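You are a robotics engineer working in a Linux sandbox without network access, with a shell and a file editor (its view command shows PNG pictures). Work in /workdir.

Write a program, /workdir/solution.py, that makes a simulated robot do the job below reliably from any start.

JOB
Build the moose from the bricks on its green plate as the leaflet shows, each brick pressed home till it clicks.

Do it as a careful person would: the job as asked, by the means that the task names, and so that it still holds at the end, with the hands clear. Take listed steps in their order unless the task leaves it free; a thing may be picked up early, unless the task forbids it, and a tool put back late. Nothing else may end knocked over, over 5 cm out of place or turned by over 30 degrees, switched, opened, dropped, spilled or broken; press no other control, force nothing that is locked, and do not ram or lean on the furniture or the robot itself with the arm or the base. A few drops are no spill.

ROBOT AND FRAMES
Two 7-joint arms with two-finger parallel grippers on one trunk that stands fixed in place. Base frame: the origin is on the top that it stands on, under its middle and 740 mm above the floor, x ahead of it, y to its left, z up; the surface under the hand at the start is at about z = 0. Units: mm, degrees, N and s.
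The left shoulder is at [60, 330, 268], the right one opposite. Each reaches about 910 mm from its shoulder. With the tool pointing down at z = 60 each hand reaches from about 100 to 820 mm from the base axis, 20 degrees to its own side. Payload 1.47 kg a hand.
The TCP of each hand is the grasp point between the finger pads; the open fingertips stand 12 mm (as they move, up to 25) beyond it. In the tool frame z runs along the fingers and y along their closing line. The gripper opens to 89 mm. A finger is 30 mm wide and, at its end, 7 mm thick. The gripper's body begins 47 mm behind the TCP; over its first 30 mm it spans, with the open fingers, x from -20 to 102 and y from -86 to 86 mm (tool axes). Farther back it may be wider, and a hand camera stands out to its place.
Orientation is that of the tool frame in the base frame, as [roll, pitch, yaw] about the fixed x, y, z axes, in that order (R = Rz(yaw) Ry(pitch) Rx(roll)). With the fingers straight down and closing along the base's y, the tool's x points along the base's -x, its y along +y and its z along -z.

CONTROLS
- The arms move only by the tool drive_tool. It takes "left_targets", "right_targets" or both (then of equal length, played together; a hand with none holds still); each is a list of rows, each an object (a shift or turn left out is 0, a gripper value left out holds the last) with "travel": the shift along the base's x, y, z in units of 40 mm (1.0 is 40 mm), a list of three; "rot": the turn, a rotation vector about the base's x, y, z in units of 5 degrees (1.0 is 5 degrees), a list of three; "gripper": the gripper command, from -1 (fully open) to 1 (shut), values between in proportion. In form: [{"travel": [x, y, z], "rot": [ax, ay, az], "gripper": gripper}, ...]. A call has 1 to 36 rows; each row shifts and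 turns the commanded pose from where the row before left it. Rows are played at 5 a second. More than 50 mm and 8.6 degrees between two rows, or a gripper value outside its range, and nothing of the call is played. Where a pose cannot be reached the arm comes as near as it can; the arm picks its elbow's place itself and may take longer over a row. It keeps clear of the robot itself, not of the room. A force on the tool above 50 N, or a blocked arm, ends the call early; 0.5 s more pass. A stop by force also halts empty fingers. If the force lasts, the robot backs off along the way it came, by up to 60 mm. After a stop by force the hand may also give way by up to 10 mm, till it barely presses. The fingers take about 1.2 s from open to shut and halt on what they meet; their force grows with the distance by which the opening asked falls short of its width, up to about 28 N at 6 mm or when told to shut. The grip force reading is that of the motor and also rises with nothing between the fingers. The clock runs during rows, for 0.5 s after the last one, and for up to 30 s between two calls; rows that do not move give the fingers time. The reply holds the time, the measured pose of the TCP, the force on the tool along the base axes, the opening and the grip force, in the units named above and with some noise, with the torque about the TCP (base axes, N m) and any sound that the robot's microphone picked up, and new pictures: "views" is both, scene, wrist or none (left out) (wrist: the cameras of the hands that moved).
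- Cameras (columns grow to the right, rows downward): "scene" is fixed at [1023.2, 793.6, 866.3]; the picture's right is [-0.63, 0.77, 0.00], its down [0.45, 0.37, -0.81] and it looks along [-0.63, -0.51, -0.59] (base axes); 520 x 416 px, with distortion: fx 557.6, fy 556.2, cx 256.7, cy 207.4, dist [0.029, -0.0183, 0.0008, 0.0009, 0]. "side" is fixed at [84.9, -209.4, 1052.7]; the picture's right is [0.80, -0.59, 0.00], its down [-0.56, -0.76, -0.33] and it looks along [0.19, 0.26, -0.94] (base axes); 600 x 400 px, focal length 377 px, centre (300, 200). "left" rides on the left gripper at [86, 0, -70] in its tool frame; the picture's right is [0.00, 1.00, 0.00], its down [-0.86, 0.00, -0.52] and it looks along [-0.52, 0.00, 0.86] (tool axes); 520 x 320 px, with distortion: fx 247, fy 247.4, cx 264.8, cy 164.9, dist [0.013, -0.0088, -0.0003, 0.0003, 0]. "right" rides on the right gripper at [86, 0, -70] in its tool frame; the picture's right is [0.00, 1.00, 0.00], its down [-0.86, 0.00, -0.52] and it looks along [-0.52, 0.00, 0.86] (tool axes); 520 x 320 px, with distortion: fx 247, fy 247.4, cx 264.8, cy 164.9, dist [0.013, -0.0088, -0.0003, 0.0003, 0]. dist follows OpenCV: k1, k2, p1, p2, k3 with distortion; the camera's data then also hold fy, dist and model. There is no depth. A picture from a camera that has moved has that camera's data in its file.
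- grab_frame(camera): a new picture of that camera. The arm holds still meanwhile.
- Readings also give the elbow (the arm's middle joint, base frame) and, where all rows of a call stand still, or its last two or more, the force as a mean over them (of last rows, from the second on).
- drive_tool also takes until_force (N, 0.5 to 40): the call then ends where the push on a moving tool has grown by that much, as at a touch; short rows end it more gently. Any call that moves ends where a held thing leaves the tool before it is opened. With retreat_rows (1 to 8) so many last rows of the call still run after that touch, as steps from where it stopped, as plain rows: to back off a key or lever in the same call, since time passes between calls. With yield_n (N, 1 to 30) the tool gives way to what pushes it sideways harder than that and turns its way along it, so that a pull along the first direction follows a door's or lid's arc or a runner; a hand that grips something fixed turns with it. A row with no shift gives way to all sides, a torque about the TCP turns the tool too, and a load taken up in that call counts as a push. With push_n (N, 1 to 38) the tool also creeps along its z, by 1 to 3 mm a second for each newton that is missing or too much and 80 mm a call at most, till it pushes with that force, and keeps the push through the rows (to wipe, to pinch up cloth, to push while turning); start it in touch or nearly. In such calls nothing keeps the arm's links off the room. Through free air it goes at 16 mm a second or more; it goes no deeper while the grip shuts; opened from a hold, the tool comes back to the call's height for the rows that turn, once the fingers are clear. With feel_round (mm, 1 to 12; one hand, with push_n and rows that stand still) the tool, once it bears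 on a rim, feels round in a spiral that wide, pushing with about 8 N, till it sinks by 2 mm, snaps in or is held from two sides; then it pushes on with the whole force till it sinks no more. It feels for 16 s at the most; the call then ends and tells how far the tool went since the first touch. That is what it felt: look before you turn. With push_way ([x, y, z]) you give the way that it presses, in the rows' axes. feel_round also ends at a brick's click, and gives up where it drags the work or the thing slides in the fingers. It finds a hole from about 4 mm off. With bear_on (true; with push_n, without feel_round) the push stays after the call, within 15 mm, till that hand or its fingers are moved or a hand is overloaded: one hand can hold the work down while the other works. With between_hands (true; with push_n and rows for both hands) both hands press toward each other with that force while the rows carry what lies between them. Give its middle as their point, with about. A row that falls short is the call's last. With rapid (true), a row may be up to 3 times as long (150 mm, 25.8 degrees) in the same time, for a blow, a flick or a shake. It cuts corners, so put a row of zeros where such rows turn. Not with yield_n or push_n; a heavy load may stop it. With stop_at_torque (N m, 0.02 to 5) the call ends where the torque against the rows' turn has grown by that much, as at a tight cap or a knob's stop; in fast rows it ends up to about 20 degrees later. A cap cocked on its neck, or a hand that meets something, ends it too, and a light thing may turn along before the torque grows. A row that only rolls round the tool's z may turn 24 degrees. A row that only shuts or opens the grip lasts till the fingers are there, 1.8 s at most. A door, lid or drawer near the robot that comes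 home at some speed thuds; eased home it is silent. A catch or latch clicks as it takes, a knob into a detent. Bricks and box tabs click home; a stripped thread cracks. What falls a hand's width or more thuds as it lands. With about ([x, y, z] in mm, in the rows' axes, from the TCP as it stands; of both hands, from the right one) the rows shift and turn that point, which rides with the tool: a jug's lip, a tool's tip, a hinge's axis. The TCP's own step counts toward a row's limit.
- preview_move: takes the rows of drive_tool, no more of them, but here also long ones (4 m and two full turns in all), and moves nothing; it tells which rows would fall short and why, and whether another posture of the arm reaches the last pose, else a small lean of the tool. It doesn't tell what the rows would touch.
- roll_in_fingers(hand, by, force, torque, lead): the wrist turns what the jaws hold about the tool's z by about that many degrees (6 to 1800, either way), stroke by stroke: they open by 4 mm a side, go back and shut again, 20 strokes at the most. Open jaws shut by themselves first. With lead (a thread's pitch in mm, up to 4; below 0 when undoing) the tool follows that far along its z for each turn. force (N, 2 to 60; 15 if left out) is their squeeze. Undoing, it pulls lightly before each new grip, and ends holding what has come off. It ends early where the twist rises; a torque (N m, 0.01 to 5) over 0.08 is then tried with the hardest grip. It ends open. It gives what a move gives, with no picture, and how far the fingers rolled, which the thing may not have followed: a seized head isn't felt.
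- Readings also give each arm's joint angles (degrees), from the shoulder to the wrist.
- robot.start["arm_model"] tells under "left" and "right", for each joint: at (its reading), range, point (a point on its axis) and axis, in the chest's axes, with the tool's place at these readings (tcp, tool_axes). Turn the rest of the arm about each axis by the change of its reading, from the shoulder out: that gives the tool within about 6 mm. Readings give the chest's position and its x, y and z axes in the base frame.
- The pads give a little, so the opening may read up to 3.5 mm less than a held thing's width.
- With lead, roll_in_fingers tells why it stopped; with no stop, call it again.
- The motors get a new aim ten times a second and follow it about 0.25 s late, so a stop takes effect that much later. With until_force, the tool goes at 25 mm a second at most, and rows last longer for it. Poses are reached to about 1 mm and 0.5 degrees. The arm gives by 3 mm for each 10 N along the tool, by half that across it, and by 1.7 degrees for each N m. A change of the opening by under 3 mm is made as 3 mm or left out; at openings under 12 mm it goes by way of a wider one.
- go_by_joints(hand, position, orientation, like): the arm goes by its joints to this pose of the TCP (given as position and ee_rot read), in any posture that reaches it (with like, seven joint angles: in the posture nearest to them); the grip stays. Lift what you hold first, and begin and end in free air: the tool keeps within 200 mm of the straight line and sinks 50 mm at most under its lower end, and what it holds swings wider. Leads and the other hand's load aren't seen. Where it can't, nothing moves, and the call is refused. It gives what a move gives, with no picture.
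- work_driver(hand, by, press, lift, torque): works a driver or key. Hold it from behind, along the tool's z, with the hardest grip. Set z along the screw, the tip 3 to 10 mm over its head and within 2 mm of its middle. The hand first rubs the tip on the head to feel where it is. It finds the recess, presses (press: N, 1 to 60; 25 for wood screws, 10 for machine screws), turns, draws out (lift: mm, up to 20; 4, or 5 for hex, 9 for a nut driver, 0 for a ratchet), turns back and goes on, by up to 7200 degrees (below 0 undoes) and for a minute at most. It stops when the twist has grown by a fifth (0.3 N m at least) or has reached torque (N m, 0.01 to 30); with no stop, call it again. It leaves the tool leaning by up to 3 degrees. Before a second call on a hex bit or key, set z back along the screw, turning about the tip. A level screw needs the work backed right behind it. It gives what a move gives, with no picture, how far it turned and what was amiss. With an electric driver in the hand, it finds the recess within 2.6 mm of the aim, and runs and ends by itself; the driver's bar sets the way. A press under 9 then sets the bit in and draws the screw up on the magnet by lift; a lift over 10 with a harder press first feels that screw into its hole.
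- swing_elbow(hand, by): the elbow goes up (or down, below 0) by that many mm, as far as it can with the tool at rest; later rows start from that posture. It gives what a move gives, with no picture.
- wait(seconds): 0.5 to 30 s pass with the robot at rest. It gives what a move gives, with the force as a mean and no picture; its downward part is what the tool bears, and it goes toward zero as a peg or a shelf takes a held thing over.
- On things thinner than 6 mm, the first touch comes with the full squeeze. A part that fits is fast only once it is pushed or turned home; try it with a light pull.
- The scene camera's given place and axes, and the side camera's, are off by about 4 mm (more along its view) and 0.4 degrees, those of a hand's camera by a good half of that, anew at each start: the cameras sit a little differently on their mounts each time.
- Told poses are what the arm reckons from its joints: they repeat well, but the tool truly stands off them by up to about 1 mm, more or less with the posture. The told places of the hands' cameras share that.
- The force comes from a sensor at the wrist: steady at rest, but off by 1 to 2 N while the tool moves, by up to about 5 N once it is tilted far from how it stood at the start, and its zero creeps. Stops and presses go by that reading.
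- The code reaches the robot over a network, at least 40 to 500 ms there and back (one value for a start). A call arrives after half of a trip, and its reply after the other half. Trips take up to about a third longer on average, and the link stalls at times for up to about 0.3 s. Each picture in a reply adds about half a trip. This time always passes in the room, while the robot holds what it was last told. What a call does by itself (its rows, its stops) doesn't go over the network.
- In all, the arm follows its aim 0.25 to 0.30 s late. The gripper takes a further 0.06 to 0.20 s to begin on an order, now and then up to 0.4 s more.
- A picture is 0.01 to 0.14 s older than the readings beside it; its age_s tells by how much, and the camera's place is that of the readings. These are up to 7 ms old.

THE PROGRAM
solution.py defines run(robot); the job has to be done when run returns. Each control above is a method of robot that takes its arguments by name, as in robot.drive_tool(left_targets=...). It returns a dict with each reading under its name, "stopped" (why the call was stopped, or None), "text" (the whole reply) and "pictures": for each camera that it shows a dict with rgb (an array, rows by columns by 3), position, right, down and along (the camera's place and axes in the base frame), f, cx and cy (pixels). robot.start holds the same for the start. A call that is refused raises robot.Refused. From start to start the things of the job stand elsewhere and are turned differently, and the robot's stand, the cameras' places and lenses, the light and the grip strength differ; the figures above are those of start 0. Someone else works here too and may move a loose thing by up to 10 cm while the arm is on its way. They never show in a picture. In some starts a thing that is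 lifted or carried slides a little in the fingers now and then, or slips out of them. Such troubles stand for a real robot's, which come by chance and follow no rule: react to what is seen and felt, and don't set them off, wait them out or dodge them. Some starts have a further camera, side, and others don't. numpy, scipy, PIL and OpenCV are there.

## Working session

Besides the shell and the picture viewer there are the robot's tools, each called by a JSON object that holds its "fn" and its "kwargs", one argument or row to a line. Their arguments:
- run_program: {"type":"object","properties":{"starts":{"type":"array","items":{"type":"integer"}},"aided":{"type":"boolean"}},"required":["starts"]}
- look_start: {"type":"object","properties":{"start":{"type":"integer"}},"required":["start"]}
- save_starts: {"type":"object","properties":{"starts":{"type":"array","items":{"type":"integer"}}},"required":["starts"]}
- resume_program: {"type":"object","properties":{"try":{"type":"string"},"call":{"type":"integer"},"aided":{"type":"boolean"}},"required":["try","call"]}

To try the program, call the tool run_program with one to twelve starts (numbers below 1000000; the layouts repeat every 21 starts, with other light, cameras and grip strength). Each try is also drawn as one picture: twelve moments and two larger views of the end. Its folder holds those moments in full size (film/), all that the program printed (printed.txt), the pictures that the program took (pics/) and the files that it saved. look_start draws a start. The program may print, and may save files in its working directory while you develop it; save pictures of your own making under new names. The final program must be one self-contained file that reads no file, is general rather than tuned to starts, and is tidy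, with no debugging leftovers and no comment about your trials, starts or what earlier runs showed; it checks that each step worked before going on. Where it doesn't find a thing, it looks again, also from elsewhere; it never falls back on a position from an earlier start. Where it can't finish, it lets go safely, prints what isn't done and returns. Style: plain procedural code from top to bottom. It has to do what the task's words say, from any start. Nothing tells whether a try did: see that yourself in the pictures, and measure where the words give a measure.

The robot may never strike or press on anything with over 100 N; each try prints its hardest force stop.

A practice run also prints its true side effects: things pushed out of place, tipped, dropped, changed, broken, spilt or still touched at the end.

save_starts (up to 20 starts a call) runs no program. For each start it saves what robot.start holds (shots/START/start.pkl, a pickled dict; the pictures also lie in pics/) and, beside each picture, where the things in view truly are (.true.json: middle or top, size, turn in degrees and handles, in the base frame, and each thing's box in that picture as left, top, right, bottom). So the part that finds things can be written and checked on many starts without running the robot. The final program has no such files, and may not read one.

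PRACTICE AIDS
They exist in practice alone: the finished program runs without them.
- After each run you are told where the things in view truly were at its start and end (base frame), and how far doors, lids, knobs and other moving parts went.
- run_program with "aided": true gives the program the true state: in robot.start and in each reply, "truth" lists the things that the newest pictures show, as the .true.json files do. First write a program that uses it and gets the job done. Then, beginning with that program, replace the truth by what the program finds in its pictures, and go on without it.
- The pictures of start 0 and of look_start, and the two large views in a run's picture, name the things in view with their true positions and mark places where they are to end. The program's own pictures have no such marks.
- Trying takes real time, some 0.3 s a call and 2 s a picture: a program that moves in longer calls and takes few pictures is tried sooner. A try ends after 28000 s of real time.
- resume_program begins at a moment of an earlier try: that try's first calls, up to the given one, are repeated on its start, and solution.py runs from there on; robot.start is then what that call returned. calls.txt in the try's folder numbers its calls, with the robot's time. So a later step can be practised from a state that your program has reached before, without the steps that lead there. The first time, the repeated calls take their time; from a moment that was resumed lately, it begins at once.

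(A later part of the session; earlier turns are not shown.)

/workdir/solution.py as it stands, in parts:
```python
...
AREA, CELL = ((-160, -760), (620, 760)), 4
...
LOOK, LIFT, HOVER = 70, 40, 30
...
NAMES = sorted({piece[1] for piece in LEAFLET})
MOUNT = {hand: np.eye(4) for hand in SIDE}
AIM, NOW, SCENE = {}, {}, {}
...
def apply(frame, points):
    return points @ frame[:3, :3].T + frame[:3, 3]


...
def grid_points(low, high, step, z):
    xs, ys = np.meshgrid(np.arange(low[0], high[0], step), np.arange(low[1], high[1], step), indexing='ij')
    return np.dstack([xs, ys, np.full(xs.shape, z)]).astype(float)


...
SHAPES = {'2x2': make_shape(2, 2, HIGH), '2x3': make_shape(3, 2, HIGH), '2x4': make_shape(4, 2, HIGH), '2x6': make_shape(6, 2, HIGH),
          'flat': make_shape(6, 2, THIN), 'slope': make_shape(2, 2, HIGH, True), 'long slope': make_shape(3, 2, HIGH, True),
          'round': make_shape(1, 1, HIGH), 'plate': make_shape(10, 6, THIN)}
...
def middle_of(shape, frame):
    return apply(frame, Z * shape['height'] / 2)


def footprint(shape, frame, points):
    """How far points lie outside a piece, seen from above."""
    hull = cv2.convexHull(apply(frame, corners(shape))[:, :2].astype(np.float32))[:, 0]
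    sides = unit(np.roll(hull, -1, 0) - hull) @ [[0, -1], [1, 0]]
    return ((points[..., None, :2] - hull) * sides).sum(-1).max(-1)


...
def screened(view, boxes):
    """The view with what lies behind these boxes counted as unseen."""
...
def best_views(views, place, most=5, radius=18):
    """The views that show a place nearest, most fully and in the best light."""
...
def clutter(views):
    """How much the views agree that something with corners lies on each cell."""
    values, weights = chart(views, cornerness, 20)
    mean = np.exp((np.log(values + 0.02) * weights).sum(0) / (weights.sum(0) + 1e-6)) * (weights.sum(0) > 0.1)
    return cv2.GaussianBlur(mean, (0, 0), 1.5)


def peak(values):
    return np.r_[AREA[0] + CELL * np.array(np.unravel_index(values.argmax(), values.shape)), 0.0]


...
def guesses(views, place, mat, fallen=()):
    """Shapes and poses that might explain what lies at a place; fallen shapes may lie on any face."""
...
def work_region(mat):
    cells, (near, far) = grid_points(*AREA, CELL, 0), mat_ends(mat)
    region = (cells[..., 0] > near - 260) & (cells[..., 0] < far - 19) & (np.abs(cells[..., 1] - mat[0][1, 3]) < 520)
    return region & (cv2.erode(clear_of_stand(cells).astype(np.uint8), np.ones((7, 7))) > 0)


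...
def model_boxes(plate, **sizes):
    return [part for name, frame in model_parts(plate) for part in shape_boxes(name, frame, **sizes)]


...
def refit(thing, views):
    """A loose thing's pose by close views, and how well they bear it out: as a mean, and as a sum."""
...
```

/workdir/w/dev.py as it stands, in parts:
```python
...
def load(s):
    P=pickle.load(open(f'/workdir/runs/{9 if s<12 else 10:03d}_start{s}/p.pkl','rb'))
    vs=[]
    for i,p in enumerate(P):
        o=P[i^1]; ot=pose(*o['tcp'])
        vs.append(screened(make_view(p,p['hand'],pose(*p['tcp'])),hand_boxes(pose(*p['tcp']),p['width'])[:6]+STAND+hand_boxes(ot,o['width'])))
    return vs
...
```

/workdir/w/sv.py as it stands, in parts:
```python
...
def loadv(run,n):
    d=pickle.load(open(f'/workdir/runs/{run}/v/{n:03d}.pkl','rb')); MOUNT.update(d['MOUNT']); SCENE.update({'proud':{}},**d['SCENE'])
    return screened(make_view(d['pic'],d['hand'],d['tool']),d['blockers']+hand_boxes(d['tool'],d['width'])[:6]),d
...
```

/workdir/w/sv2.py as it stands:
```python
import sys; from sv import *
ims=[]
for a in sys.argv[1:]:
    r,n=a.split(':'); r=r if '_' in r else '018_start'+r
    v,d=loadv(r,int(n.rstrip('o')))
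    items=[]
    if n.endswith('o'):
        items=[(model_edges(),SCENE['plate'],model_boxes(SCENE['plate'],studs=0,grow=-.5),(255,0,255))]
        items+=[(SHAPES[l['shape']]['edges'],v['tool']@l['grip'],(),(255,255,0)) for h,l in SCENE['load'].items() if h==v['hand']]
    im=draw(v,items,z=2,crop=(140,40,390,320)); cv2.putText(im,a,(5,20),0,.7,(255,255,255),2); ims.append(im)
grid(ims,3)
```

```bash
cd /workdir/runs && awk '/^14 /{p=1} p' 021_start65/log.txt | cut -c1-280 | head -110
```

```text
14 beige flat [ 237. -350. 9.] right 0.2 t 778.1 2042
  seen [ 0.5 0.4 0.6 0.1 0. -0.3] 0.42 103 v82 err [0.0, 0.1, 0.9] 0.4 False ['flat 105', 'flat 105']
  load [ 0.6 -0.8 -0.7 0. -0.1 -0.2] 0.44
  model [ 0.1 -2.1 0.5 -0. 0. 0.7] 0.12 -0.06 v83 err [-0.1, 0.7, 0.8] 0.8
  push 5.2/12 5.3/19 5.2/24 at [0.3 0.2] drift [-0.1 0.4] [ 0.1 -1.8]
  load [ 0. 0.3 -0.8 -0. -0.1 -0.1] 0.46
  model [ 0.3 -0.5 1. -0. -0. -0.1] 0.16 -0.03 v84 err [0.2, 0.2, 1.3] -0.2
  bearing [-1.1 -1. 4.1 0.1 0.1 -0. ] [-0.9 0.3 1. 0. -0. -0. ]
  push 2.8/9 1.3/11 at [0.2 0. ] drift [-0.2 -0.2] [ 0.2 -1.3]
  unwind right [152.3, -50.2, -79.1, 120.9, -50.5, 78.4, 89.3]
  model [0.6 0.5 1. 0. 0.1 0.2] 0.20 -0.06 v85 err [0.8, 0.6, 1.3] -0.0
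  push 1.4/5 0.2/10 CLICK at [-0.3 0.4] drift [ 0.3 -0.2] [-0.1 -1.7]
15 beige slope [419. 237. 9.] left -0.1 t 847.4 2236
  seen [ 0. 0.2 0.1 0. -0. 1.8] 0.43 39 v86 False ['slope 39', 'long slope 31']
  shut 31.6 19.9 [-0.6 -0.2 0.2]
  load [-0.1 0.1 0.1 0. 1.3 -0. ] 0.53
  model [-0.5 0.1 0.4 0.1 0.1 -0.1] 0.25 -0.01 v87 err [0.2, 0.7, 0.7] -0.2
  push 4.3/2.7 at [ 3.7 -0.3] drift [0.4 0.4] [ 0.4 -0.6]
  load [-0.2 -0.2 0.2 0. 0.9 -0. ] 0.44
  model [-0.4 0.3 0.4 0.1 0.1 0.2] 0.26 -0.02 v88 err [-0.1, 1.1, 0.7] -0.0
  bearing [ 3.5 0.3 4.3 -0.1 0.2 -0.1] [-0.4 -0.2 0.1 0. 0. -0. ]
  push 3.8/0.2 3.4/1.9 3.0/4.3 at [ 0. -0.2] drift [-0.2 0.1] [-0.1 0.5]
  move slope left [234 -50 42 -41 24 5 0] 0 [343. 246. 37.] 881.5
  seen [-2.8 3.7 2.1 1.6 -3.3 0.3] -0.04 -2 v89 True []
  shut 15.6 0.0 [-0.9 -0.6 -0.1]
  loose 2 [('2x6', [199, 444, 13], 26, 0.15), ('slope', [187, 296, 20], 105, 0.2), ('slope', [187, 230, 20], 104, 0.18), ('slope', [181, 266, 19], 84, 0.17), ('slope', [183, 390, 11], 126, 0.18), ('slope', [208, 292, 16], 76, 0.13), ('slope', [143, 378, 7], 134, 0.12), ('slope', 
   no l [180 41 35 24 -43 3 0] 9 row 6: meet the robot's body; short by 71.0 mm and 1.0 
   no l [ 180 41 35 -156 -43 3 0] 9 row 5: meet the robot's body; short by 4.0 mm and 2.0 d
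   no l [ 215 43 36 -160 -56 10 0] 11 row 8: meet the robot's body; short by 51.0 mm and 0.0 
   no l [ 190 59 35 -158 -61 -8 0] 0 row 5: joint 7 at its end (1 is at the shoulder); short by 20.0 mm an
  move slope left [177 -52 36 -17 28 -4 0] 9 [357. 234. 41.] 910.5
  seen [ 4.1 -0.6 0.2 4. 16.4 1.4] 0.34 38 v92 True []
16 beige slope [201. 296. 23.] None t 929.5 2409
   no l [209 29 42 44 -40 15 0] 11 row 7: meet the robot's body; short by 7.0 mm and 0.0 d
   no l [180 20 43 53 -25 11 0] 9 row 6: meet the robot's body; short by 10.0 mm and 0.0 
   no l [172 39 42 52 -42 1 0] 0 row 7: meet the robot's body; short by 58.0 mm and 0.0 
   no l [ 212 30 42 -137 -40 15 0] 9 row 5: meet the robot's body; short by 4.0 mm and 0.0 d
  move slope left [ 237 36 39 -142 -54 19 0] 11 [360. 236. 41.] 929.5
  seen [ 2.9 3.5 -0. 0. 0.1 -0.6] 0.27 30 v93 False ['long slope 10', 'long slope 10']
  shut 15.6 0.1 [-0.3 -0.4 -0.3]
  loose 2 [('slope', [191, 218, 25], 90, 0.2), ('slope', [185, 354, 28], 83, 0.19), ('slope', [184, 389, 11], 121, 0.16), ('slope', [191, 301, 25], 90, 0.15), ('slope', [191, 268, 25], 90, 0.11), ('round', [191, 336, 17], 90, 0.14)] missing []
16 beige slope [200. 218. 25.] None t 963.4 2488
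   no l [181 11 47 61 -43 14 0] 11 row 5: meet the robot's body; short by 22.0 mm and 0.0 
   no r [670 76 41 -4 -29 9 0] 11 row 18: the arm is stretched; short by 59.0 mm and 7.0 degrees; anoth
   no r [667 79 41 11 -30 0 0] 0 row 18: meet the other arm; short by 51.0 mm and 6.0 de
   no l [ 182 13 39 -121 -43 14 0] 9 row 9: meet the robot's body; short by 36.0 mm and 0.0 
   no l [ 201 20 37 -128 -57 18 0] 11 row 11: meet the robot's body; short by 44.0 mm and 0.0
   no r [514 87 39 111 9 -29 0] 4 row 14: meet the other arm; short by 69.0 mm and 17.0 d
   no r [499 92 38 106 14 -43 0] 4 row 20: meet the other arm; short by 26.0 mm and 2.0 de
  move slope right [490 96 35 -78 19 -57 0] 8 [350. 221. 39.] 981.7
  seen [-0.8 1.6 -0. -0. -0. -1.2] -0.26 -25 v97 True []
  loose 2 [('flat', [236, 422, 3], 19, 0.08), ('slope', [207, 323, 19], 85, 0.16), ('slope', [208, 359, 21], 83, 0.15)] missing []
   no l [172 -43 39 -50 29 -6 0] 0 row 8: meet the robot's body; short by 23.0 mm and 0.0 
  move slope left [193 -34 43 -41 28 3 0] 11 [347. 254. 36.] 1017.9
  seen [-2.9 3.2 1.8 2.8 -4. 8.3] -0.17 -16 v100 True []
  loose 2 [('slope', [191, 226, 22], 92, 0.22), ('slope', [185, 380, 26], 85, 0.11), ('slope', [217, 392, 8], 153, 0.08), ('slope', [184, 356, 10], 133, 0.06)] missing []
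   no l [ 185 19 39 -129 -47 14 0] 9 row 9: meet the robot's body; short by 47.0 mm and 0.0 
   no l [ 206 24 37 -135 -61 19 0] 11 row 10: meet the robot's body; short by 38.0 mm and 0.0
   no r [539 88 36 111 4 -30 0] 4 row 13: meet the other arm; short by 30.0 mm and 7.0 de
   no r [523 93 39 107 9 -44 0] 4 (True, False)
   no r [523 93 35 -74 9 -44 0] 8 row 16: meet the robot's body; short by 31.0 mm and 4.0
  move slope right [530 77 41 13 10 -2 0] 0 [340. 225. 43.] 1067.5
  seen [-0.4 -2.9 0.3 -0.7 -3.9 -0.2] 0.39 40 v104 True []
  shut 15.2 0.1 [ 0. -0.6 0.1]
  loose 2 [('slope', [183, 392, 11], 129, 0.3), ('slope', [184, 365, 12], 129, 0.21), ('slope', [190, 93, 25], 90, 0.15), ('slope', [191, 61, 25], 90, 0.14), ('2x6', [224, 428, 9], 28, 0.06), ('slope', [188, 327, 19], 97, 0.13), ('slope', [188, 291, 20], 102, 0.11), ('slope', [20
  move slope left [191 42 40 37 -18 5 0] 4 [345. 249. 44.] 1115.5
  seen [ 3.4 -0.3 -0.5 1.4 11.2 -2.4] 0.06 8 v108 True []
  shut 23.6 0.0 [-0.7 -0.3 0.4]
  loose 2 [('slope', [237, 418, 20], 88, 0.19), ('flat', [248, 394, 3], 0, 0.07), ('slope', [190, 369, 25], 90, 0.15), ('slope', [190, 263, 25], 90, 0.09), ('slope', [155, 366, 16], 90, 0.1), ('slope', [81, 402, 16], 90, 0.09)] missing []
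  move slope left [225 57 38 8 -27 -15 0] 4 [345. 248. 35.] 1150.9
  seen [ 2.1 -4. 0.9 -3.2 -1.1 -0.8] -0.22 -23 v111 True []
  loose 2 [('slope', [213, 245, 14], 108, 0.13), ('slope', [190, 247, 23], 91, 0.07)] missing []
   no r [535 83 40 -66 12 -25 0] 4 row 14: meet the other arm; short by 64.0 mm and 7.0 de
   no r [559 78 40 119 7 -10 0] 4 row 14: meet the other arm; short by 27.0 mm and 7.0 de
   no r [535 83 40 114 12 -25 0] 4 row 14: meet the other arm; short by 63.0 mm and 16.0 d
   no r [593 79 38 102 -2 -12 0] 0 row 15: meet the other arm; short by 60.0 mm and 13.0 d
  move slope left [236 -19 39 19 -2 18 0] 0 [345. 230. 52.] 1195.7
  seen [-4.7 -3.9 1.3 1.9 -3.7 -0.6] -0.10 -7 v115 True []
  shut 23.6 0.1 [-1. 0.1 -0.4]
  loose 2 [('2x6', [208, 443, 13], 26, 0.13), ('slope', [181, 323, 21], 80, 0.22), ('slope', [187, 296, 20], 104, 0.2), ('slope', [181, 266, 20], 85, 0.21), ('slope', [187, 230, 20], 104, 0.18), ('slope', [183, 389, 11], 127, 0.19), ('slope', [146, 382, 8], 134, 0.14), ('slope', 
   no l [222 43 43 20 -46 12 0] 4 row 6: meet the robot's body; short by 31.0 mm and 0.0 
   no l [181 39 37 25 -32 5 0] 4 row 6: meet the robot's body; short by 50.0 mm and 0.0 
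   no l [ 220 42 35 -159 -46 12 0] 8 row 7: meet the robot's body; short by 32.0 mm and 0.0 
   no l [ 185 40 38 -156 -32 5 0] 8 row 6: meet the robot's body; short by 39.0 mm and 0.0 
   no l [ 198 58 34 -159 -51 -4 0] 0 row 6: meet the robot's body; short by 66.0 mm and 0.0 
  move slope left [244 -10 39 10 11 32 0] 0 [359. 241. 45.] 1225.0
  seen [ 0.1 1.5 -0.9 1.9 2. 5.3] 0.04 2 v118 True []
  shut 15.6 0.2 [-1.2 0.2 0.1]
  loose 2 [('slope', [190, 205, 22], 94, 0.19), ('slope', [190, 322, 21], 94, 0.17), ('slope', [209, 193, 16], 90, 0.15), ('slope', [183, 381, 20], 81, 0.15), ('slope', [190, 235, 20], 94, 0.12), ('slope', [181, 356, 21], 84, 0.08), ('slope', [208, 258, 25], 90, 0.06)] missing []
   no r [649 77 42 -6 -27 6 0] 11 row 18: meet the other arm; short by 12.0 mm and 1.0 de
   no l [ 187 16 38 -126 -55 16 0] 11 row 10: meet the robot's body; short by 57.0 mm and 0.0
   no r [647 80 41 9 -29 -4 0] 0 row 17: meet the other arm; short by 70.0 mm and 9.0 de
  move slope right [496 89 35 109 10 -33 0] 4 [333. 223. 35.] 1283.1
  seen [ 6. 3.8 2.7 -1.6 -0.4 3.3] -0.26 -28 v122 True []
  loose 2 [('2x6', [225, 401, 24], 20, 0.2), ('flat', [266, 430, 4], 6, 0.13), ('slope', [219, 69, 12], 156, 0.23), ('slope', [185, 61, 8], 130, 0.26), ('slope', [181, 350, 8], 152, 0.16), ('round', [159, 43, 10], 0, 0.14)] missing []
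  move slope right [384 79 32 -2 4 -13 0] 4 [354. 214. 45.] 1339.9
  seen [-1.4 -3.5 0.4 -1.8 -2.4 4.6] 0.08 8 v125 True []
  shut 23.6 0.0 [ 0. -0.1 0.3]
  unwind right [-9.9, -34.0, 93.4, 145.8, 41.7, 33.7, -26.3]
  loose 2 [('slope', [188, 72, 22], 102, 0.25), ('slope', [189, 43, 22], 101, 0.22), ('slope', [188, 137, 19], 101, 0.2), ('slope', [187, 2, 21], 107, 0.18), ('slope', [188, 200, 21], 102, 0.17), ('slope', [207, 42, 26], 80, 0.19), ('slope', [206, 157, 25], 80, 0.16), ('slope', [
  move slope left [371 -76 38 -10 27 -11 0] 0 [343. 246. 37.] 1415.5
  seen [-2.5 0.3 -0.5 -0.4 -4.6 1.5] 0.06 4 v129 True []
  shut 15.6 0.1 [ 0.1 -1.3 0.7]
  unwind left [-22.2, -23.9, 100.6, 139.3, 7.0, 60.9, -17.3]
  loose 2 [('slope', [189, 13, 22], 99, 0.21), ('slope', [208, 68, 22], 82, 0.24), ('slope', [207, 122, 21], 82, 0.14), ('slope', [209, 14, 17], 82, 0.13), ('slope', [184, 169, 10], 133, 0.1), ('slope', [146, 139, 16], 90, 0.06), ('slope', [72, -3, 7], 134, 0.06)] missing []
  move slope left [398 -72 41 -16 31 -7 0] 0 [355. 238. 45.] 1482.4
  seen [ 1.4 -1. -0.2 5.3 5.2 -0.2] -0.02 -1 v133 True []
  shut 15.2 0.1 [ 0.2 -1. 0.5]
  unwind left [-38.9, -25.2, 111.1, 132.4, 6.9, 65.9, -23.7]
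  loose 2 [('slope', [188, 204, 21], 98, 0.18), ('slope', [208, 61, 23], 82, 0.21), ('slope', [206, 165, 26], 82, 0.16), ('slope', [188, 168, 19], 98, 0.16), ('slope', [181, 135, 22], 83, 0.12), ('slope', [188, 18, 19], 98, 0.14), ('slope', [73, 2, 7], 134, 0.07), ('round', [56, 
```

```bash
cd /workdir/runs && grep -n -E "loose|LOST|stray" 021_start65/log.txt | head -12 | cut -c1-700; cd ../w; cat mp.py; python3 sv2.py 021_start63:43 021_start63:44 021_start63:45 021_start63:46 021_start63:47 021_start63:48
```

```text
3:  loose 0 [('slope', [68, -156, 10], 0, 0.14)] missing []
21:  loose 17 [('2x2', [341, 156, 19], 0, 0.51), ('slope', [192, 119, 25], 84, 0.19), ('slope', [193, 242, 25], 84, 0.2), ('slope', [185, 70, 17], 133, 0.16), ('slope', [216, 239, 23], 108, 0.08), ('round', [192, 264, 17], 85, 0.08)] missing []
106:  loose 5 [('long slope', [372, -423, 19], 0, 0.33), ('long slope', [445, -460, 18], 89, 0.2), ('long slope', [389, -458, 25], 90, 0.1)] missing []
112:  loose 5 [('long slope', [345, -189, 19], 0, 0.2)] missing []
144:  loose 2 [('2x6', [199, 444, 13], 26, 0.15), ('slope', [187, 296, 20], 105, 0.2), ('slope', [187, 230, 20], 104, 0.18), ('slope', [181, 266, 19], 84, 0.17), ('slope', [183, 390, 11], 126, 0.18), ('slope', [208, 292, 16], 76, 0.13), ('slope', [143, 378, 7], 134, 0.12), ('slope', [180, 180, 19], 95, 0.12), ('slope', [214, 178, 14], 118, 0.09), ('slope', [148, 292, 16], 90, 0.07), ('slope', [208, 230, 17], 77, 0.08)] missing []
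159:  loose 2 [('slope', [191, 218, 25], 90, 0.2), ('slope', [185, 354, 28], 83, 0.19), ('slope', [184, 389, 11], 121, 0.16), ('slope', [191, 301, 25], 90, 0.15), ('slope', [191, 268, 25], 90, 0.11), ('round', [191, 336, 17], 90, 0.14)] missing []
170:  loose 2 [('flat', [236, 422, 3], 19, 0.08), ('slope', [207, 323, 19], 85, 0.16), ('slope', [208, 359, 21], 83, 0.15)] missing []
174:  loose 2 [('slope', [191, 226, 22], 92, 0.22), ('slope', [185, 380, 26], 85, 0.11), ('slope', [217, 392, 8], 153, 0.08), ('slope', [184, 356, 10], 133, 0.06)] missing []
183:  loose 2 [('slope', [183, 392, 11], 129, 0.3), ('slope', [184, 365, 12], 129, 0.21), ('slope', [190, 93, 25], 90, 0.15), ('slope', [191, 61, 25], 90, 0.14), ('2x6', [224, 428, 9], 28, 0.06), ('slope', [188, 327, 19], 97, 0.13), ('slope', [188, 291, 20], 102, 0.11), ('slope', [207, 325, 22], 84, 0.09), ('slope', [191, 228, 25], 90, 0.07)] missing []
187:  loose 2 [('slope', [237, 418, 20], 88, 0.19), ('flat', [248, 394, 3], 0, 0.07), ('slope', [190, 369, 25], 90, 0.15), ('slope', [190, 263, 25], 90, 0.09), ('slope', [155, 366, 16], 90, 0.1), ('slope', [81, 402, 16], 90, 0.09)] missing []
190:  loose 2 [('slope', [213, 245, 14], 108, 0.13), ('slope', [190, 247, 23], 91, 0.07)] missing []
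198:  loose 2 [('2x6', [208, 443, 13], 26, 0.13), ('slope', [181, 323, 21], 80, 0.22), ('slope', [187, 296, 20], 104, 0.2), ('slope', [181, 266, 20], 85, 0.21), ('slope', [187, 230, 20], 104, 0.18), ('slope', [183, 389, 11], 127, 0.19), ('slope', [146, 382, 8], 134, 0.14), ('slope', [99, 260, 16], 90, 0.12), ('slope', [180, 184, 20], 83, 0.12), ('slope', [180, 202, 19], 85, 0.12), ('slope', [207, 196, 16], 76, 0.07)] missing []
# map of a checkpoint's SCENE
import sys,pickle,glob; sys.path.insert(0,'/workdir')
from solution import *
def mapof(S,extra=()):
    im=np.full((760,1100,3),255,np.uint8); px=lambda p:np.int32(np.c_[550-p[:,1],600-p[:,0]])
    f,h=S['mat']; cv2.fillConvexPoly(im,px(apply(f,np.array([(-1,-1,0),(1,-1,0),(1,1,0),(-1,1,0)])*np.r_[h,0])),(220,235,200))
    for b,hh in STAND: cv2.polylines(im,[cv2.convexHull(px(apply(b,np.array(list(product((-1,1),repeat=3)))*hh)))],True,(150,150,150))
    for name,fr,col in [('plate',S['plate'],(0,150,0))]+[(t['shape'],t['pose'],(0,0,200)) for t in S['loose']]+[(p[1],S['plate']@seat(p),(0,0,0)) for p in S['built']]+list(extra):
        cv2.polylines(im,[cv2.convexHull(px(apply(fr,corners(SHAPES[name]))))],True,col,2)
    return im
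if __name__=='__main__':
    ims=[]
    for r in sys.argv[1:]:
        c=pickle.load(open(sorted(glob.glob(f'/workdir/runs/{r}/cp/*step*'))[0],'rb')); ims.append(cv2.resize(mapof(c['SCENE']),None,fx=.7,fy=.7,interpolation=cv2.INTER_AREA)); print(np.round(c['SCENE']['plate'],2),c['SCENE']['mat'])
    cv2.imwrite('a.png',np.hstack(ims))
```

View /workdir/w/a.png

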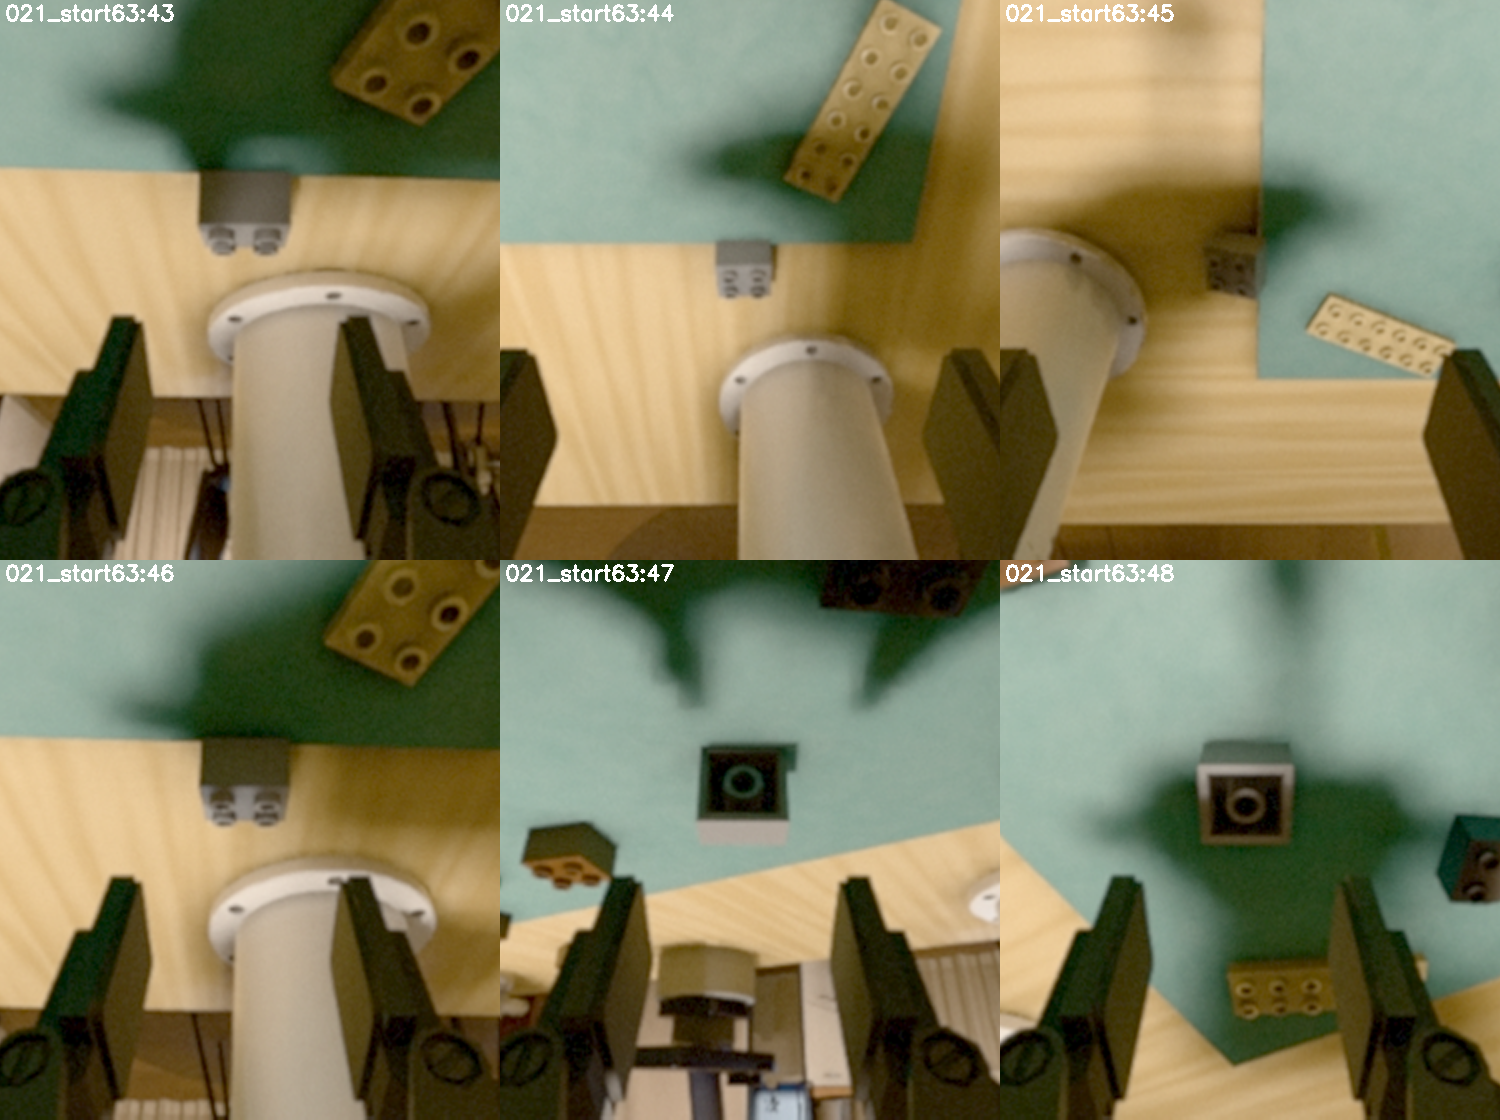

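```bash
cd /workdir/w && mkdir -p ds && cat > t34.py <<'E'
# dataset of guesses
from sv import *
import solution as S, time, glob, os
S.note=lambda *a: None
rng=np.random.default_rng(1)
for run in sys.argv[1:]:
    if os.path.exists(f'ds/{run}.pkl'): continue
    t0=time.time()
    N=len(glob.glob(f'/workdir/runs/{run}/v/*.pkl'))
    cp=pickle.load(open(sorted(glob.glob(f'/workdir/runs/{run}/cp/*step*'))[0],'rb'))
    D=[pickle.load(open(f'/workdir/runs/{run}/v/{n:03d}.pkl','rb')) for n in range(N)]
    ns=[n for n in range(N) if D[n]['clock']<=cp['clock']]
    views=[dict(loadv(run,n)[0],n=n) for n in ns]; MOUNT.update(cp['MOUNT']); SCENE.update(cp['SCENE'])
    mat=SCENE['mat']; true=[{'shape':t['shape'],'pose':t['pose']} for t in SCENE['loose']]; plate={'shape':'plate','pose':SCENE['plate']}
    cells=grid_points(*AREA,CELL,0); busy=clutter(views)*work_region(mat)*np.all([footprint(SHAPES[t['shape']],t['pose'],cells)>25 for t in true+[plate]],0)
    places=[middle_of(SHAPES[t['shape']],t['pose'])*[1,1,0] for t in true]
    for k in range(12):
        p=peak(busy); places.append(p); busy[np.linalg.norm(cells-p,axis=-1)<40]=0
    sets=[]
    for k,p in enumerate(places):
        fallen=['slope']+([true[k]['shape']] if k<len(true) else ['2x2',rng.choice(NAMES)])
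        sets.append(dict(kind='survey',ns=[v['n'] for v in best_views(views,p+Z*18)],own=true[k] if k<len(true) else None,known=true+[plate],G=guesses(views,p,mat,fallen)))
    for n in range(ns[-1]+1,N):
        d=D[n]; sc=d['SCENE']
        if d['hand'] in sc['load'] or d['width']>80 or not sc['loose']: continue
        tip=apply(d['tool'],Z*(LOOK+20)); t=min(sc['loose'],key=lambda t:np.linalg.norm(middle_of(SHAPES[t['shape']],t['pose'])-tip))
        p=middle_of(SHAPES[t['shape']],t['pose'])
        if np.linalg.norm(p-tip)>25: continue
        v,_=loadv(run,n); v=screened(v,model_boxes(SCENE['plate'],grow=2)[1:])
        own={'shape':t['shape'],'pose':refit(t,[v])[0]}
        held=n+1<N and d['hand'] in D[n+1]['SCENE']['load']
        sets.append(dict(kind='close',ns=[n],own=own,held=held,known=[{'shape':t['shape'],'pose':t['pose']} for t in sc['loose']]+[{'shape':'plate','pose':sc['plate']}],G=guesses([v],p,mat,['slope',t['shape']])))
    pickle.dump(dict(sets=sets,MOUNT=cp['MOUNT'],mat=mat),open(f'ds/{run}.pkl','wb')); print(run,len(sets),sum(len(s['G']) for s in sets),int(time.time()-t0),flush=True)
E
(OMP_NUM_THREADS=1 nohup python3 t34.py $(cd ../runs; ls -d 021*) > o0.txt 2>&1 &) ; (OMP_NUM_THREADS=1 nohup python3 t34.py $(cd ../runs; ls -d 020*) > o1.txt 2>&1 &); sleep 200; cat o0.txt o1.txt; cd ../runs; grep -c . 021*/log.txt; grep -E "LOST|STRUCK|pop|POP|stopped|sought|thud|stray|shift" 021*/log.txt | grep -v start6[35] | cut -c1-250
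```

```text
021_start63 48 450 63
021_start64 72 741 66
020_start51 59 653 65
020_start54 58 530 60
021_start63/log.txt:301
021_start64/log.txt:239
021_start65/log.txt:234
021_start66/log.txt:169
021_start68/log.txt:268
021_start69/log.txt:192
021_start70/log.txt:154
021_start71/log.txt:205
021_start73/log.txt:236
021_start78/log.txt:234
021_start81/log.txt:227
021_start88/log.txt:189
021_start64/log.txt:  stopped left stopped in row 5 (left hand): the held thing left the tool; the commanded pose is now the  [ 0.3 -0.1 0.3 -0.1 -0.2 -0.1]
021_start64/log.txt:  STRUCK 8 3.550000000000011
021_start64/log.txt:   ['heard: click, pop']
021_start64/log.txt:  push 0.1/2 -0.4/9 -1.1/13 -1.6/18 -1.7/24 CLICK, POP at [-0.5 -0.1] drift [ 0.1 -0.9] [-1.6 -3.2]
021_start66/log.txt:  stopped left stopped in row 7 (left hand): the held thing left the tool; the commanded pose is now the  [-89.4 -90.7 -33.4 -0.3 0.2 28.7]
021_start66/log.txt:  LOST [273. 63. 151.]
021_start66/log.txt:   ['heard: pop']
021_start66/log.txt:   ['heard: pop']
021_start66/log.txt:  push 0.7/3 0.0/8 CLICK -0.8/14 -1.3/18 -1.6/23 POP at [-0. -0.] drift [-0.6 0.8] [-3.5 0.5]
021_start68/log.txt:   ['heard: pop']
021_start68/log.txt:  push 4.5/14 4.2/18 2.9/21 1.3/22 0.8/26 0.2/27r -0.2/26r POP at [ 0.5 -0.8] drift [0. 0.2] [-1.3 -0.6]
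021_start68/log.txt:   ['heard: pop']
021_start68/log.txt:  push 3.8/8 3.8/15 3.8/21 3.7/27 POP at [ 0.2 -0.1] drift [0.1 0. ] [-1.5 -1.9]
021_start68/log.txt:  STRUCK 13 3.7000000000000166
021_start68/log.txt:  stopped left stopped in row 6 (left hand): the force on the tool changed by as much as was asked; the c [ 0.5 0.2 11. -0. 0.2 0.2]
021_start68/log.txt:  stopped right stopped in row 6 (right hand): the force on the tool changed by as much as was asked; the  [ 0.4 0.7 10.8 0.1 -0.3 0.2]
021_start68/log.txt:  stopped left stopped in row 6 (left hand): the force on the tool changed by as much as was asked; the c [ 0.1 0.4 10.8 0.1 0. 0.3]
021_start68/log.txt:  STRUCK 14 4.150000000000006
021_start69/log.txt:  STRUCK 7 4.049999999999984
021_start69/log.txt:  STRUCK 7 4.150000000000006
021_start73/log.txt:  stopped left stopped in row 1 (left hand): the force on the tool passed its limit at 50 N (the readings [ 3.5 -3.3 9.4 0. -0.2 0. ]
021_start73/log.txt:  stopped left stopped in row 2 (left hand): the held thing left the tool; the commanded pose is now the  [-0.5 -0.3 0.1 -0.1 -0.1 0.2]
021_start73/log.txt:  LOST [344. 206. 75.]
021_start73/log.txt:  sought [16.4 7.1 0.5 0. -0.1 3.7] 0.23 v94 err [-0.3, -0.2, 0.8] 0.4
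021_start73/log.txt:  sought [15.9 7. -0. -0. 0.2 3.9] 0.12 v97 err [-0.8, -0.3, 0.3] 0.5
021_start78/log.txt:  shift left [113. 24. -0. -1. 6. 12.]
021_start78/log.txt:  STRUCK 3 4.150000000000006
021_start78/log.txt:  sought [ 0.1 -16.7 0.2 -0. 0. -13.3] -0.14 v53 err [-2.7, -3.1, 0.5] 7.2
021_start78/log.txt:  sought [ 3.2 -13.4 0.1 0.1 0.1 -20.2] 0.34 v56 err [0.5, 0.2, 0.4] 0.3
021_start78/log.txt:  stopped right stopped in row 2 (right hand): the held thing left the tool; the commanded pose is now the [ 0.2 2.2 -4.6 0.1 -0.1 0. ]
021_start78/log.txt:  LOST [ 310. -207. 100.]
021_start78/log.txt:   ['heard: pop']
021_start78/log.txt:  push 0.1/3 -0.4/8 -1.1/14 -1.7/18 -2.7/23 -2.6/24 POP at [-0.3 0.2] drift [-0.7 -0.1] [-1.8 -0.4]
021_start81/log.txt:  stopped left stopped in row 13 (left hand): the held thing left the tool; the commanded pose is now the [ 0.8 0.2 0.8 -0. -0.1 -0.1]
021_start81/log.txt:  LOST [ 343. -244. 100.]
021_start81/log.txt:   ['heard: pop']
021_start81/log.txt:  push -0.1/3 -0.6/9 -1.1/13 -1.8/18 -2.8/22 -3.0/25 POP at [-0.8 -0.5] drift [-0.3 -0.5] [-1.6 -3.3]
```

```bash
cd /workdir/runs; f() { grep -v -E "^   no " $1/log.txt | grep -n -B$3 -A$4 -E "$2" | cut -c1-210; echo ======; }; f 021_start64 "STRUCK" 16 8; f 021_start64 "POP" 5 8;  f 021_start66 "pop" 5 6; f 021_start81 POP 6 6; f 021_start78 POP 6 6
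```

```text
63-8 brown 2x3 [330. 95. 9.] left -1.2 t 511.9 1310
64-  seen [-0.5 1. 0.1 -0.1 -0. 0.5] 0.17 25 v62 err [-0.6, 1.2, -0.2] 0.5 False ['2x3 25', '2x2 15']
65-  load [-0.9 0.4 -2.2 0. -0.7 0. ] [ 0.15 -0.31 0.03 -0.29 -0.28 -0.18 -0.05 -0.11]
66-  model [-0.3 -0.3 0.1 -0.1 -0. 0.2] 0.27 0.02 v63 err [-0.6, 0.5, 0.4] 0.6
67-  push 6.7/14 6.6/18 6.5/24 6.2/28 5.2/29 3.6/29 at [ 0.2 -0.8] drift [0.3 0.1] [ 0.4 -0.1]
68-  load [-0.4 -0.1 -1.2 -0. 0.5 0. ] [ 0.07 -0.22 -0.04 -0.21 -0.24 -0.28 -0.16 -0.18]
69-  model [ 0.1 0.2 0.3 -0. -0. -0.1] 0.34 0.02 v64 err [-0.5, -0.4, 0.6] 0.4
70-  bearing [0.6 1.5 4.4 0.1 0.2 0.1] [-1. 0.1 -0.6 -0. 0. 0. ]
71-  push 4.3/8 4.0/13 3.9/19 3.8/23 3.7/28 3.1/29 at [-0. -0.9] drift [1. 0.2] [ 1.7 -0.2]
72-  load [ 0.8 -0. -1.5 -0. 1.1 0. ] [ 0.09 -0.18 -0.03 -0.13 -0.29 -0.34 -0.1 -0.19]
73-  model [-0.3 -0. 0.4 -0.1 -0. 0.1] 0.33 0.02 v65 err [-0.8, -0.4, 0.7] 0.5
74-  bearing [ 1.3 1.7 3.3 0.1 0.1 -0.5] [-0.7 0.2 -0. -0. 0. 0. ]
75-  push 3.2/9 3.0/14 2.9/18 2.7/20 1.8/27 0.2/28 -1.1/29 -2.2/28 -3.6/28 -5.1/30 at [0.4 0.6] drift [-0.5 -0.1] [-0.5 -0.7]
76-  model [ 0.6 -0. 0.2 -0.1 0.1 -0. ] 0.21 -0.01 v66 err [-0.3, -0.4, 0.5] 0.5
77-  push 3.1/8 2.8/13 2.7/17 2.2/22 3.6/30 3.6/34 3.6/36 at [-0.7 -0.3] drift [0.3 0.6] [0.1 1.7]
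78-  stopped left stopped in row 5 (left hand): the held thing left the tool; the commanded pose is now the  [ 0.3 -0.1 0.3 -0.1 -0.2 -0.1]
79:  STRUCK 8 3.550000000000011
80-  move 2x3 right [348 26 105 -42 4 14 0] 7 [335. 92. 37.] 599.2
81-  seen [-1. -2.9 1.7 0.6 -1. -1. ] 0.24 31 v67 err [-1.7, 0.3, 1.6] -1.4 True []
82-  shut 55.2 27.6 [0.1 0.2 0. ]
83-8 brown 2x3 [330. 95. 9.] right -1.4 t 619.9 1687
84-  seen [ 0.5 -1.7 -0.1 0. 0. 12.5] 0.05 8 v68 err [-1.6, -0.5, -0.3] -5.5 False ['2x3 36', '2x4 31']
85-  loose 10 [('2x3', [332, 94, 23], 180, 0.49)] missing []
86-8 brown 2x3 [332. 94. 32.] None t 649.0 1734
87-  move 2x3 left [461 -34 43 22 6 29 0] 0 [313. 85. 36.] 649.0
======
223-  model [-0.2 0. 0.2 0. 0.1 -0.1] 0.34 -0.07 v129 err [-0.8, 0.3, 0.5] -0.1
224-  bearing [ 0.3 0.2 4. -0.2 0. 0.1] [ 0.3 -0. -0. -0. -0. 0. ]
225-  push 3.4/0.4 2.6/3.5 2.3/4.3 1.5/4.1 1.4/4.1 0.2/3.7 at [-0.2 -0. ] drift [0.1 0. ] [0.4 1.1]
226-  model [ 0.2 -0.2 -0.3 0. -0. -0.1] 0.30 -0.11 v130 err [-0.6, -0.9, 0.0] -0.3
227-   ['heard: click, pop']
228:  push 0.1/2 -0.4/9 -1.1/13 -1.6/18 -1.7/24 CLICK, POP at [-0.5 -0.1] drift [ 0.1 -0.9] [-1.6 -3.2]
229-  model [-2.6 -0.1 -0.4 0. 0. 0.3] 0.31 -0.09 v131 err [-0.3, 0.1, -0.1] 0.0
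230-  push -0.0/2 -0.3/8 -0.8/14 -1.3/19 -1.8/24 at [-0.2 -0.8] drift [-0.3 -0.5] [-2.7 -2.9]
231-END built 19 joints 19 clock 1459.6 real 3641 cpu 137 MB 266
======
91-12 brown 2x2 [331. 350. 9.] left -2.3 t 836.4 2256
92-  seen [ 0.5 0.2 -0.1 -0. -0. -0.4] 0.28 32 v78 err [-0.2, 0.5, -0.3] -0.4 False ['2x2 32', '2x3 19']
93-  load [ 1.1 -0.1 1. 0. 0.3 -0. ] 0.41
94-  model [-0.2 0.7 0. 0.1 0. 0.1] 0.27 0.05 v79 err [-0.3, 0.7, 0.3] 0.4
95-  push 5.3/16 5.2/22 4.4/23 3.2/23 2.3/23 0.9/23 0.6/27 0.5/27r 0.4/25r -3.5/20r CLICK at [1. 0.] drift [-2. 1.2] [ 0.6 -0.4]
96:   ['heard: pop']
97-  model [-3. 0.7 0.3 -0. -0. 0. ] 0.31 0.09 v80 err [-0.3, 0.4, 0.6] 0.4
98-  push 0.3/3 -0.1/9 CLICK at [0. 0.6] drift [-0.5 0.3] [-1.8 0.7]
99-13 black long slope [ 451. -187. 9.] right 0.3 t 897.9 2446
100-  seen [-0.1 -0.1 -0.1 -0. -0. 0.4] 0.28 29 v81 err [0.1, 0.4, -0.4] -0.3 False ['long slope 29', '2x3 19']
101-  load [-0.4 0.2 -0.5 0. -2. 0. ] [ 0.06 -0.06 -0.22 -0.19 -0.29 -0.17 -0.11 -0.09]
102-  model [ 0.3 -0. -0.1 0. 0. 0.1] 0.31 0.00 v82 err [0.0, 0.3, 0.2] 0.5
--
158-  load [ 0.1 -0.3 0.1 -0. 0.4 0. ] 0.42
159-  model [ 0.1 0.1 0.2 -0.1 -0.1 0. ] 0.41 0.07 v101 err [0.3, 0.3, 0.5] -0.1
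160-  bearing [ 0.2 0.8 4.2 0. 0. -0.1] [ 0.2 -0.4 -0. -0. 0. 0. ]
161-  push 3.8/0.7 3.3/1.8 2.7/3.4 2.6/3.6 1.9/3.8 0.8/3.7 at [-0.7 0.2] drift [ 0.1 -0.3] [ 0.8 -1.3]
162-  model [-0.4 0.2 -0.1 -0.1 -0.1 0.3] 0.30 -0.01 v102 err [-0.1, 0.5, 0.2] 0.1
163:   ['heard: pop']
164-  push 0.7/3 0.0/8 CLICK -0.8/14 -1.3/18 -1.6/23 POP at [-0. -0.] drift [-0.6 0.8] [-3.5 0.5]
165-   ['heard: click, click']
166-  model [ 1.3 0.3 0. -0.1 -0. -0.4] 0.31 -0.00 v103 err [0.1, 0.8, 0.3] -0.3
167-  push -0.0/3 -0.3/8 -0.7/13 -1.2/18 -1.7/23 -1.9/25 at [-0.8 0.6] drift [-0.7 1. ] [-4. 3.8]
168-END built 19 joints 19 clock 1285.2 real 3439 cpu 116 MB 267
======
208-  push 4.2/-0.3 3.3/0.5 2.7/3.4 2.0/3.3 0.6/3.5 at [-0.8 0.3] drift [-0.2 -0.2] [-0.1 -0.7]
209-  model [-0.2 -0.3 -0.3 0. 0.1 -0.1] 0.31 -0.06 v119 err [-0.3, -0.1, 0.0] -0.0
210-   ['heard: click, click']
211-  push 0.3/3 -0.3/8 CLICK, CLICK at [-0.4 -1. ] drift [-0.1 -0.1] [ 0.1 -1.1]
212-  model [-0.3 -0.3 -0.3 -0.1 0.1 0. ] 0.30 -0.07 v120 err [-0.6, -0.3, 0.0] -0.0
213-   ['heard: pop']
214:  push -0.1/3 -0.6/9 -1.1/13 -1.8/18 -2.8/22 -3.0/25 POP at [-0.8 -0.5] drift [-0.3 -0.5] [-1.6 -3.3]
215-  model [-0.4 -0.1 -0.5 -0. 0.1 0.2] 0.30 -0.07 v121 err [-1.0, -0.5, -0.2] 0.2
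216-  push 0.3/3 -0.4/8 CLICK at [-0.3 -0.1] drift [-0.5 -0.8] [ 0.2 -1.4]
217-END built 19 joints 19 clock 1324.5 real 3219 cpu 144 MB 266
======
214-  bearing [ 0.2 0.4 3.9 0.2 -0. 0. ] [ 0.3 -0.2 0. 0. 0. 0. ]
215-  push 3.8/-0.1 3.1/-0.1 2.3/3.8 1.6/3.9 0.4/3.6 at [-0.7 -0.2] drift [0. 0.2] [-0.2 0.6]
216-  model [ 0.1 0.3 0.2 -0.1 -0. 0.1] 0.35 -0.09 v118 err [0.9, 0.4, 0.5] 0.4
217-  push 1.0/4 0.2/9 CLICK -0.8/15 CLICK at [ 0.2 -0.2] drift [-0.1 -0.5] [-2.2 -2.3]
218-  model [-0.1 -0.1 0. -0.1 0. 0.1] 0.36 -0.09 v119 err [0.8, 0.3, 0.3] 0.5
219-   ['heard: pop']
220:  push 0.1/3 -0.4/8 -1.1/14 -1.7/18 -2.7/23 -2.6/24 POP at [-0.3 0.2] drift [-0.7 -0.1] [-1.8 -0.4]
221-  model [ 0. -0. -0.2 -0.1 0. -0.1] 0.35 -0.10 v120 err [-0.1, 0.2, 0.1] 0.4
222-  push 0.7/3 0.1/9 -0.7/15 -1.5/18 -2.3/23 at [0.1 0.3] drift [-0.9 -0.5] [-2.8 -2.5]
223-  model [ 1. 0.1 -0.1 -0.1 0. 0.2] 0.34 -0.09 v121 err [0.9, 0.3, 0.2] 0.6
224-  push 0.4/4 -0.1/10 -0.7/13 -1.5/18 -2.1/22 -2.5/24 at [-0.3 0.5] drift [-0.7 -0.7] [-1.7 -1.8]
225-END built 19 joints 19 clock 1510.1 real 3735 cpu 115 MB 266
======
```

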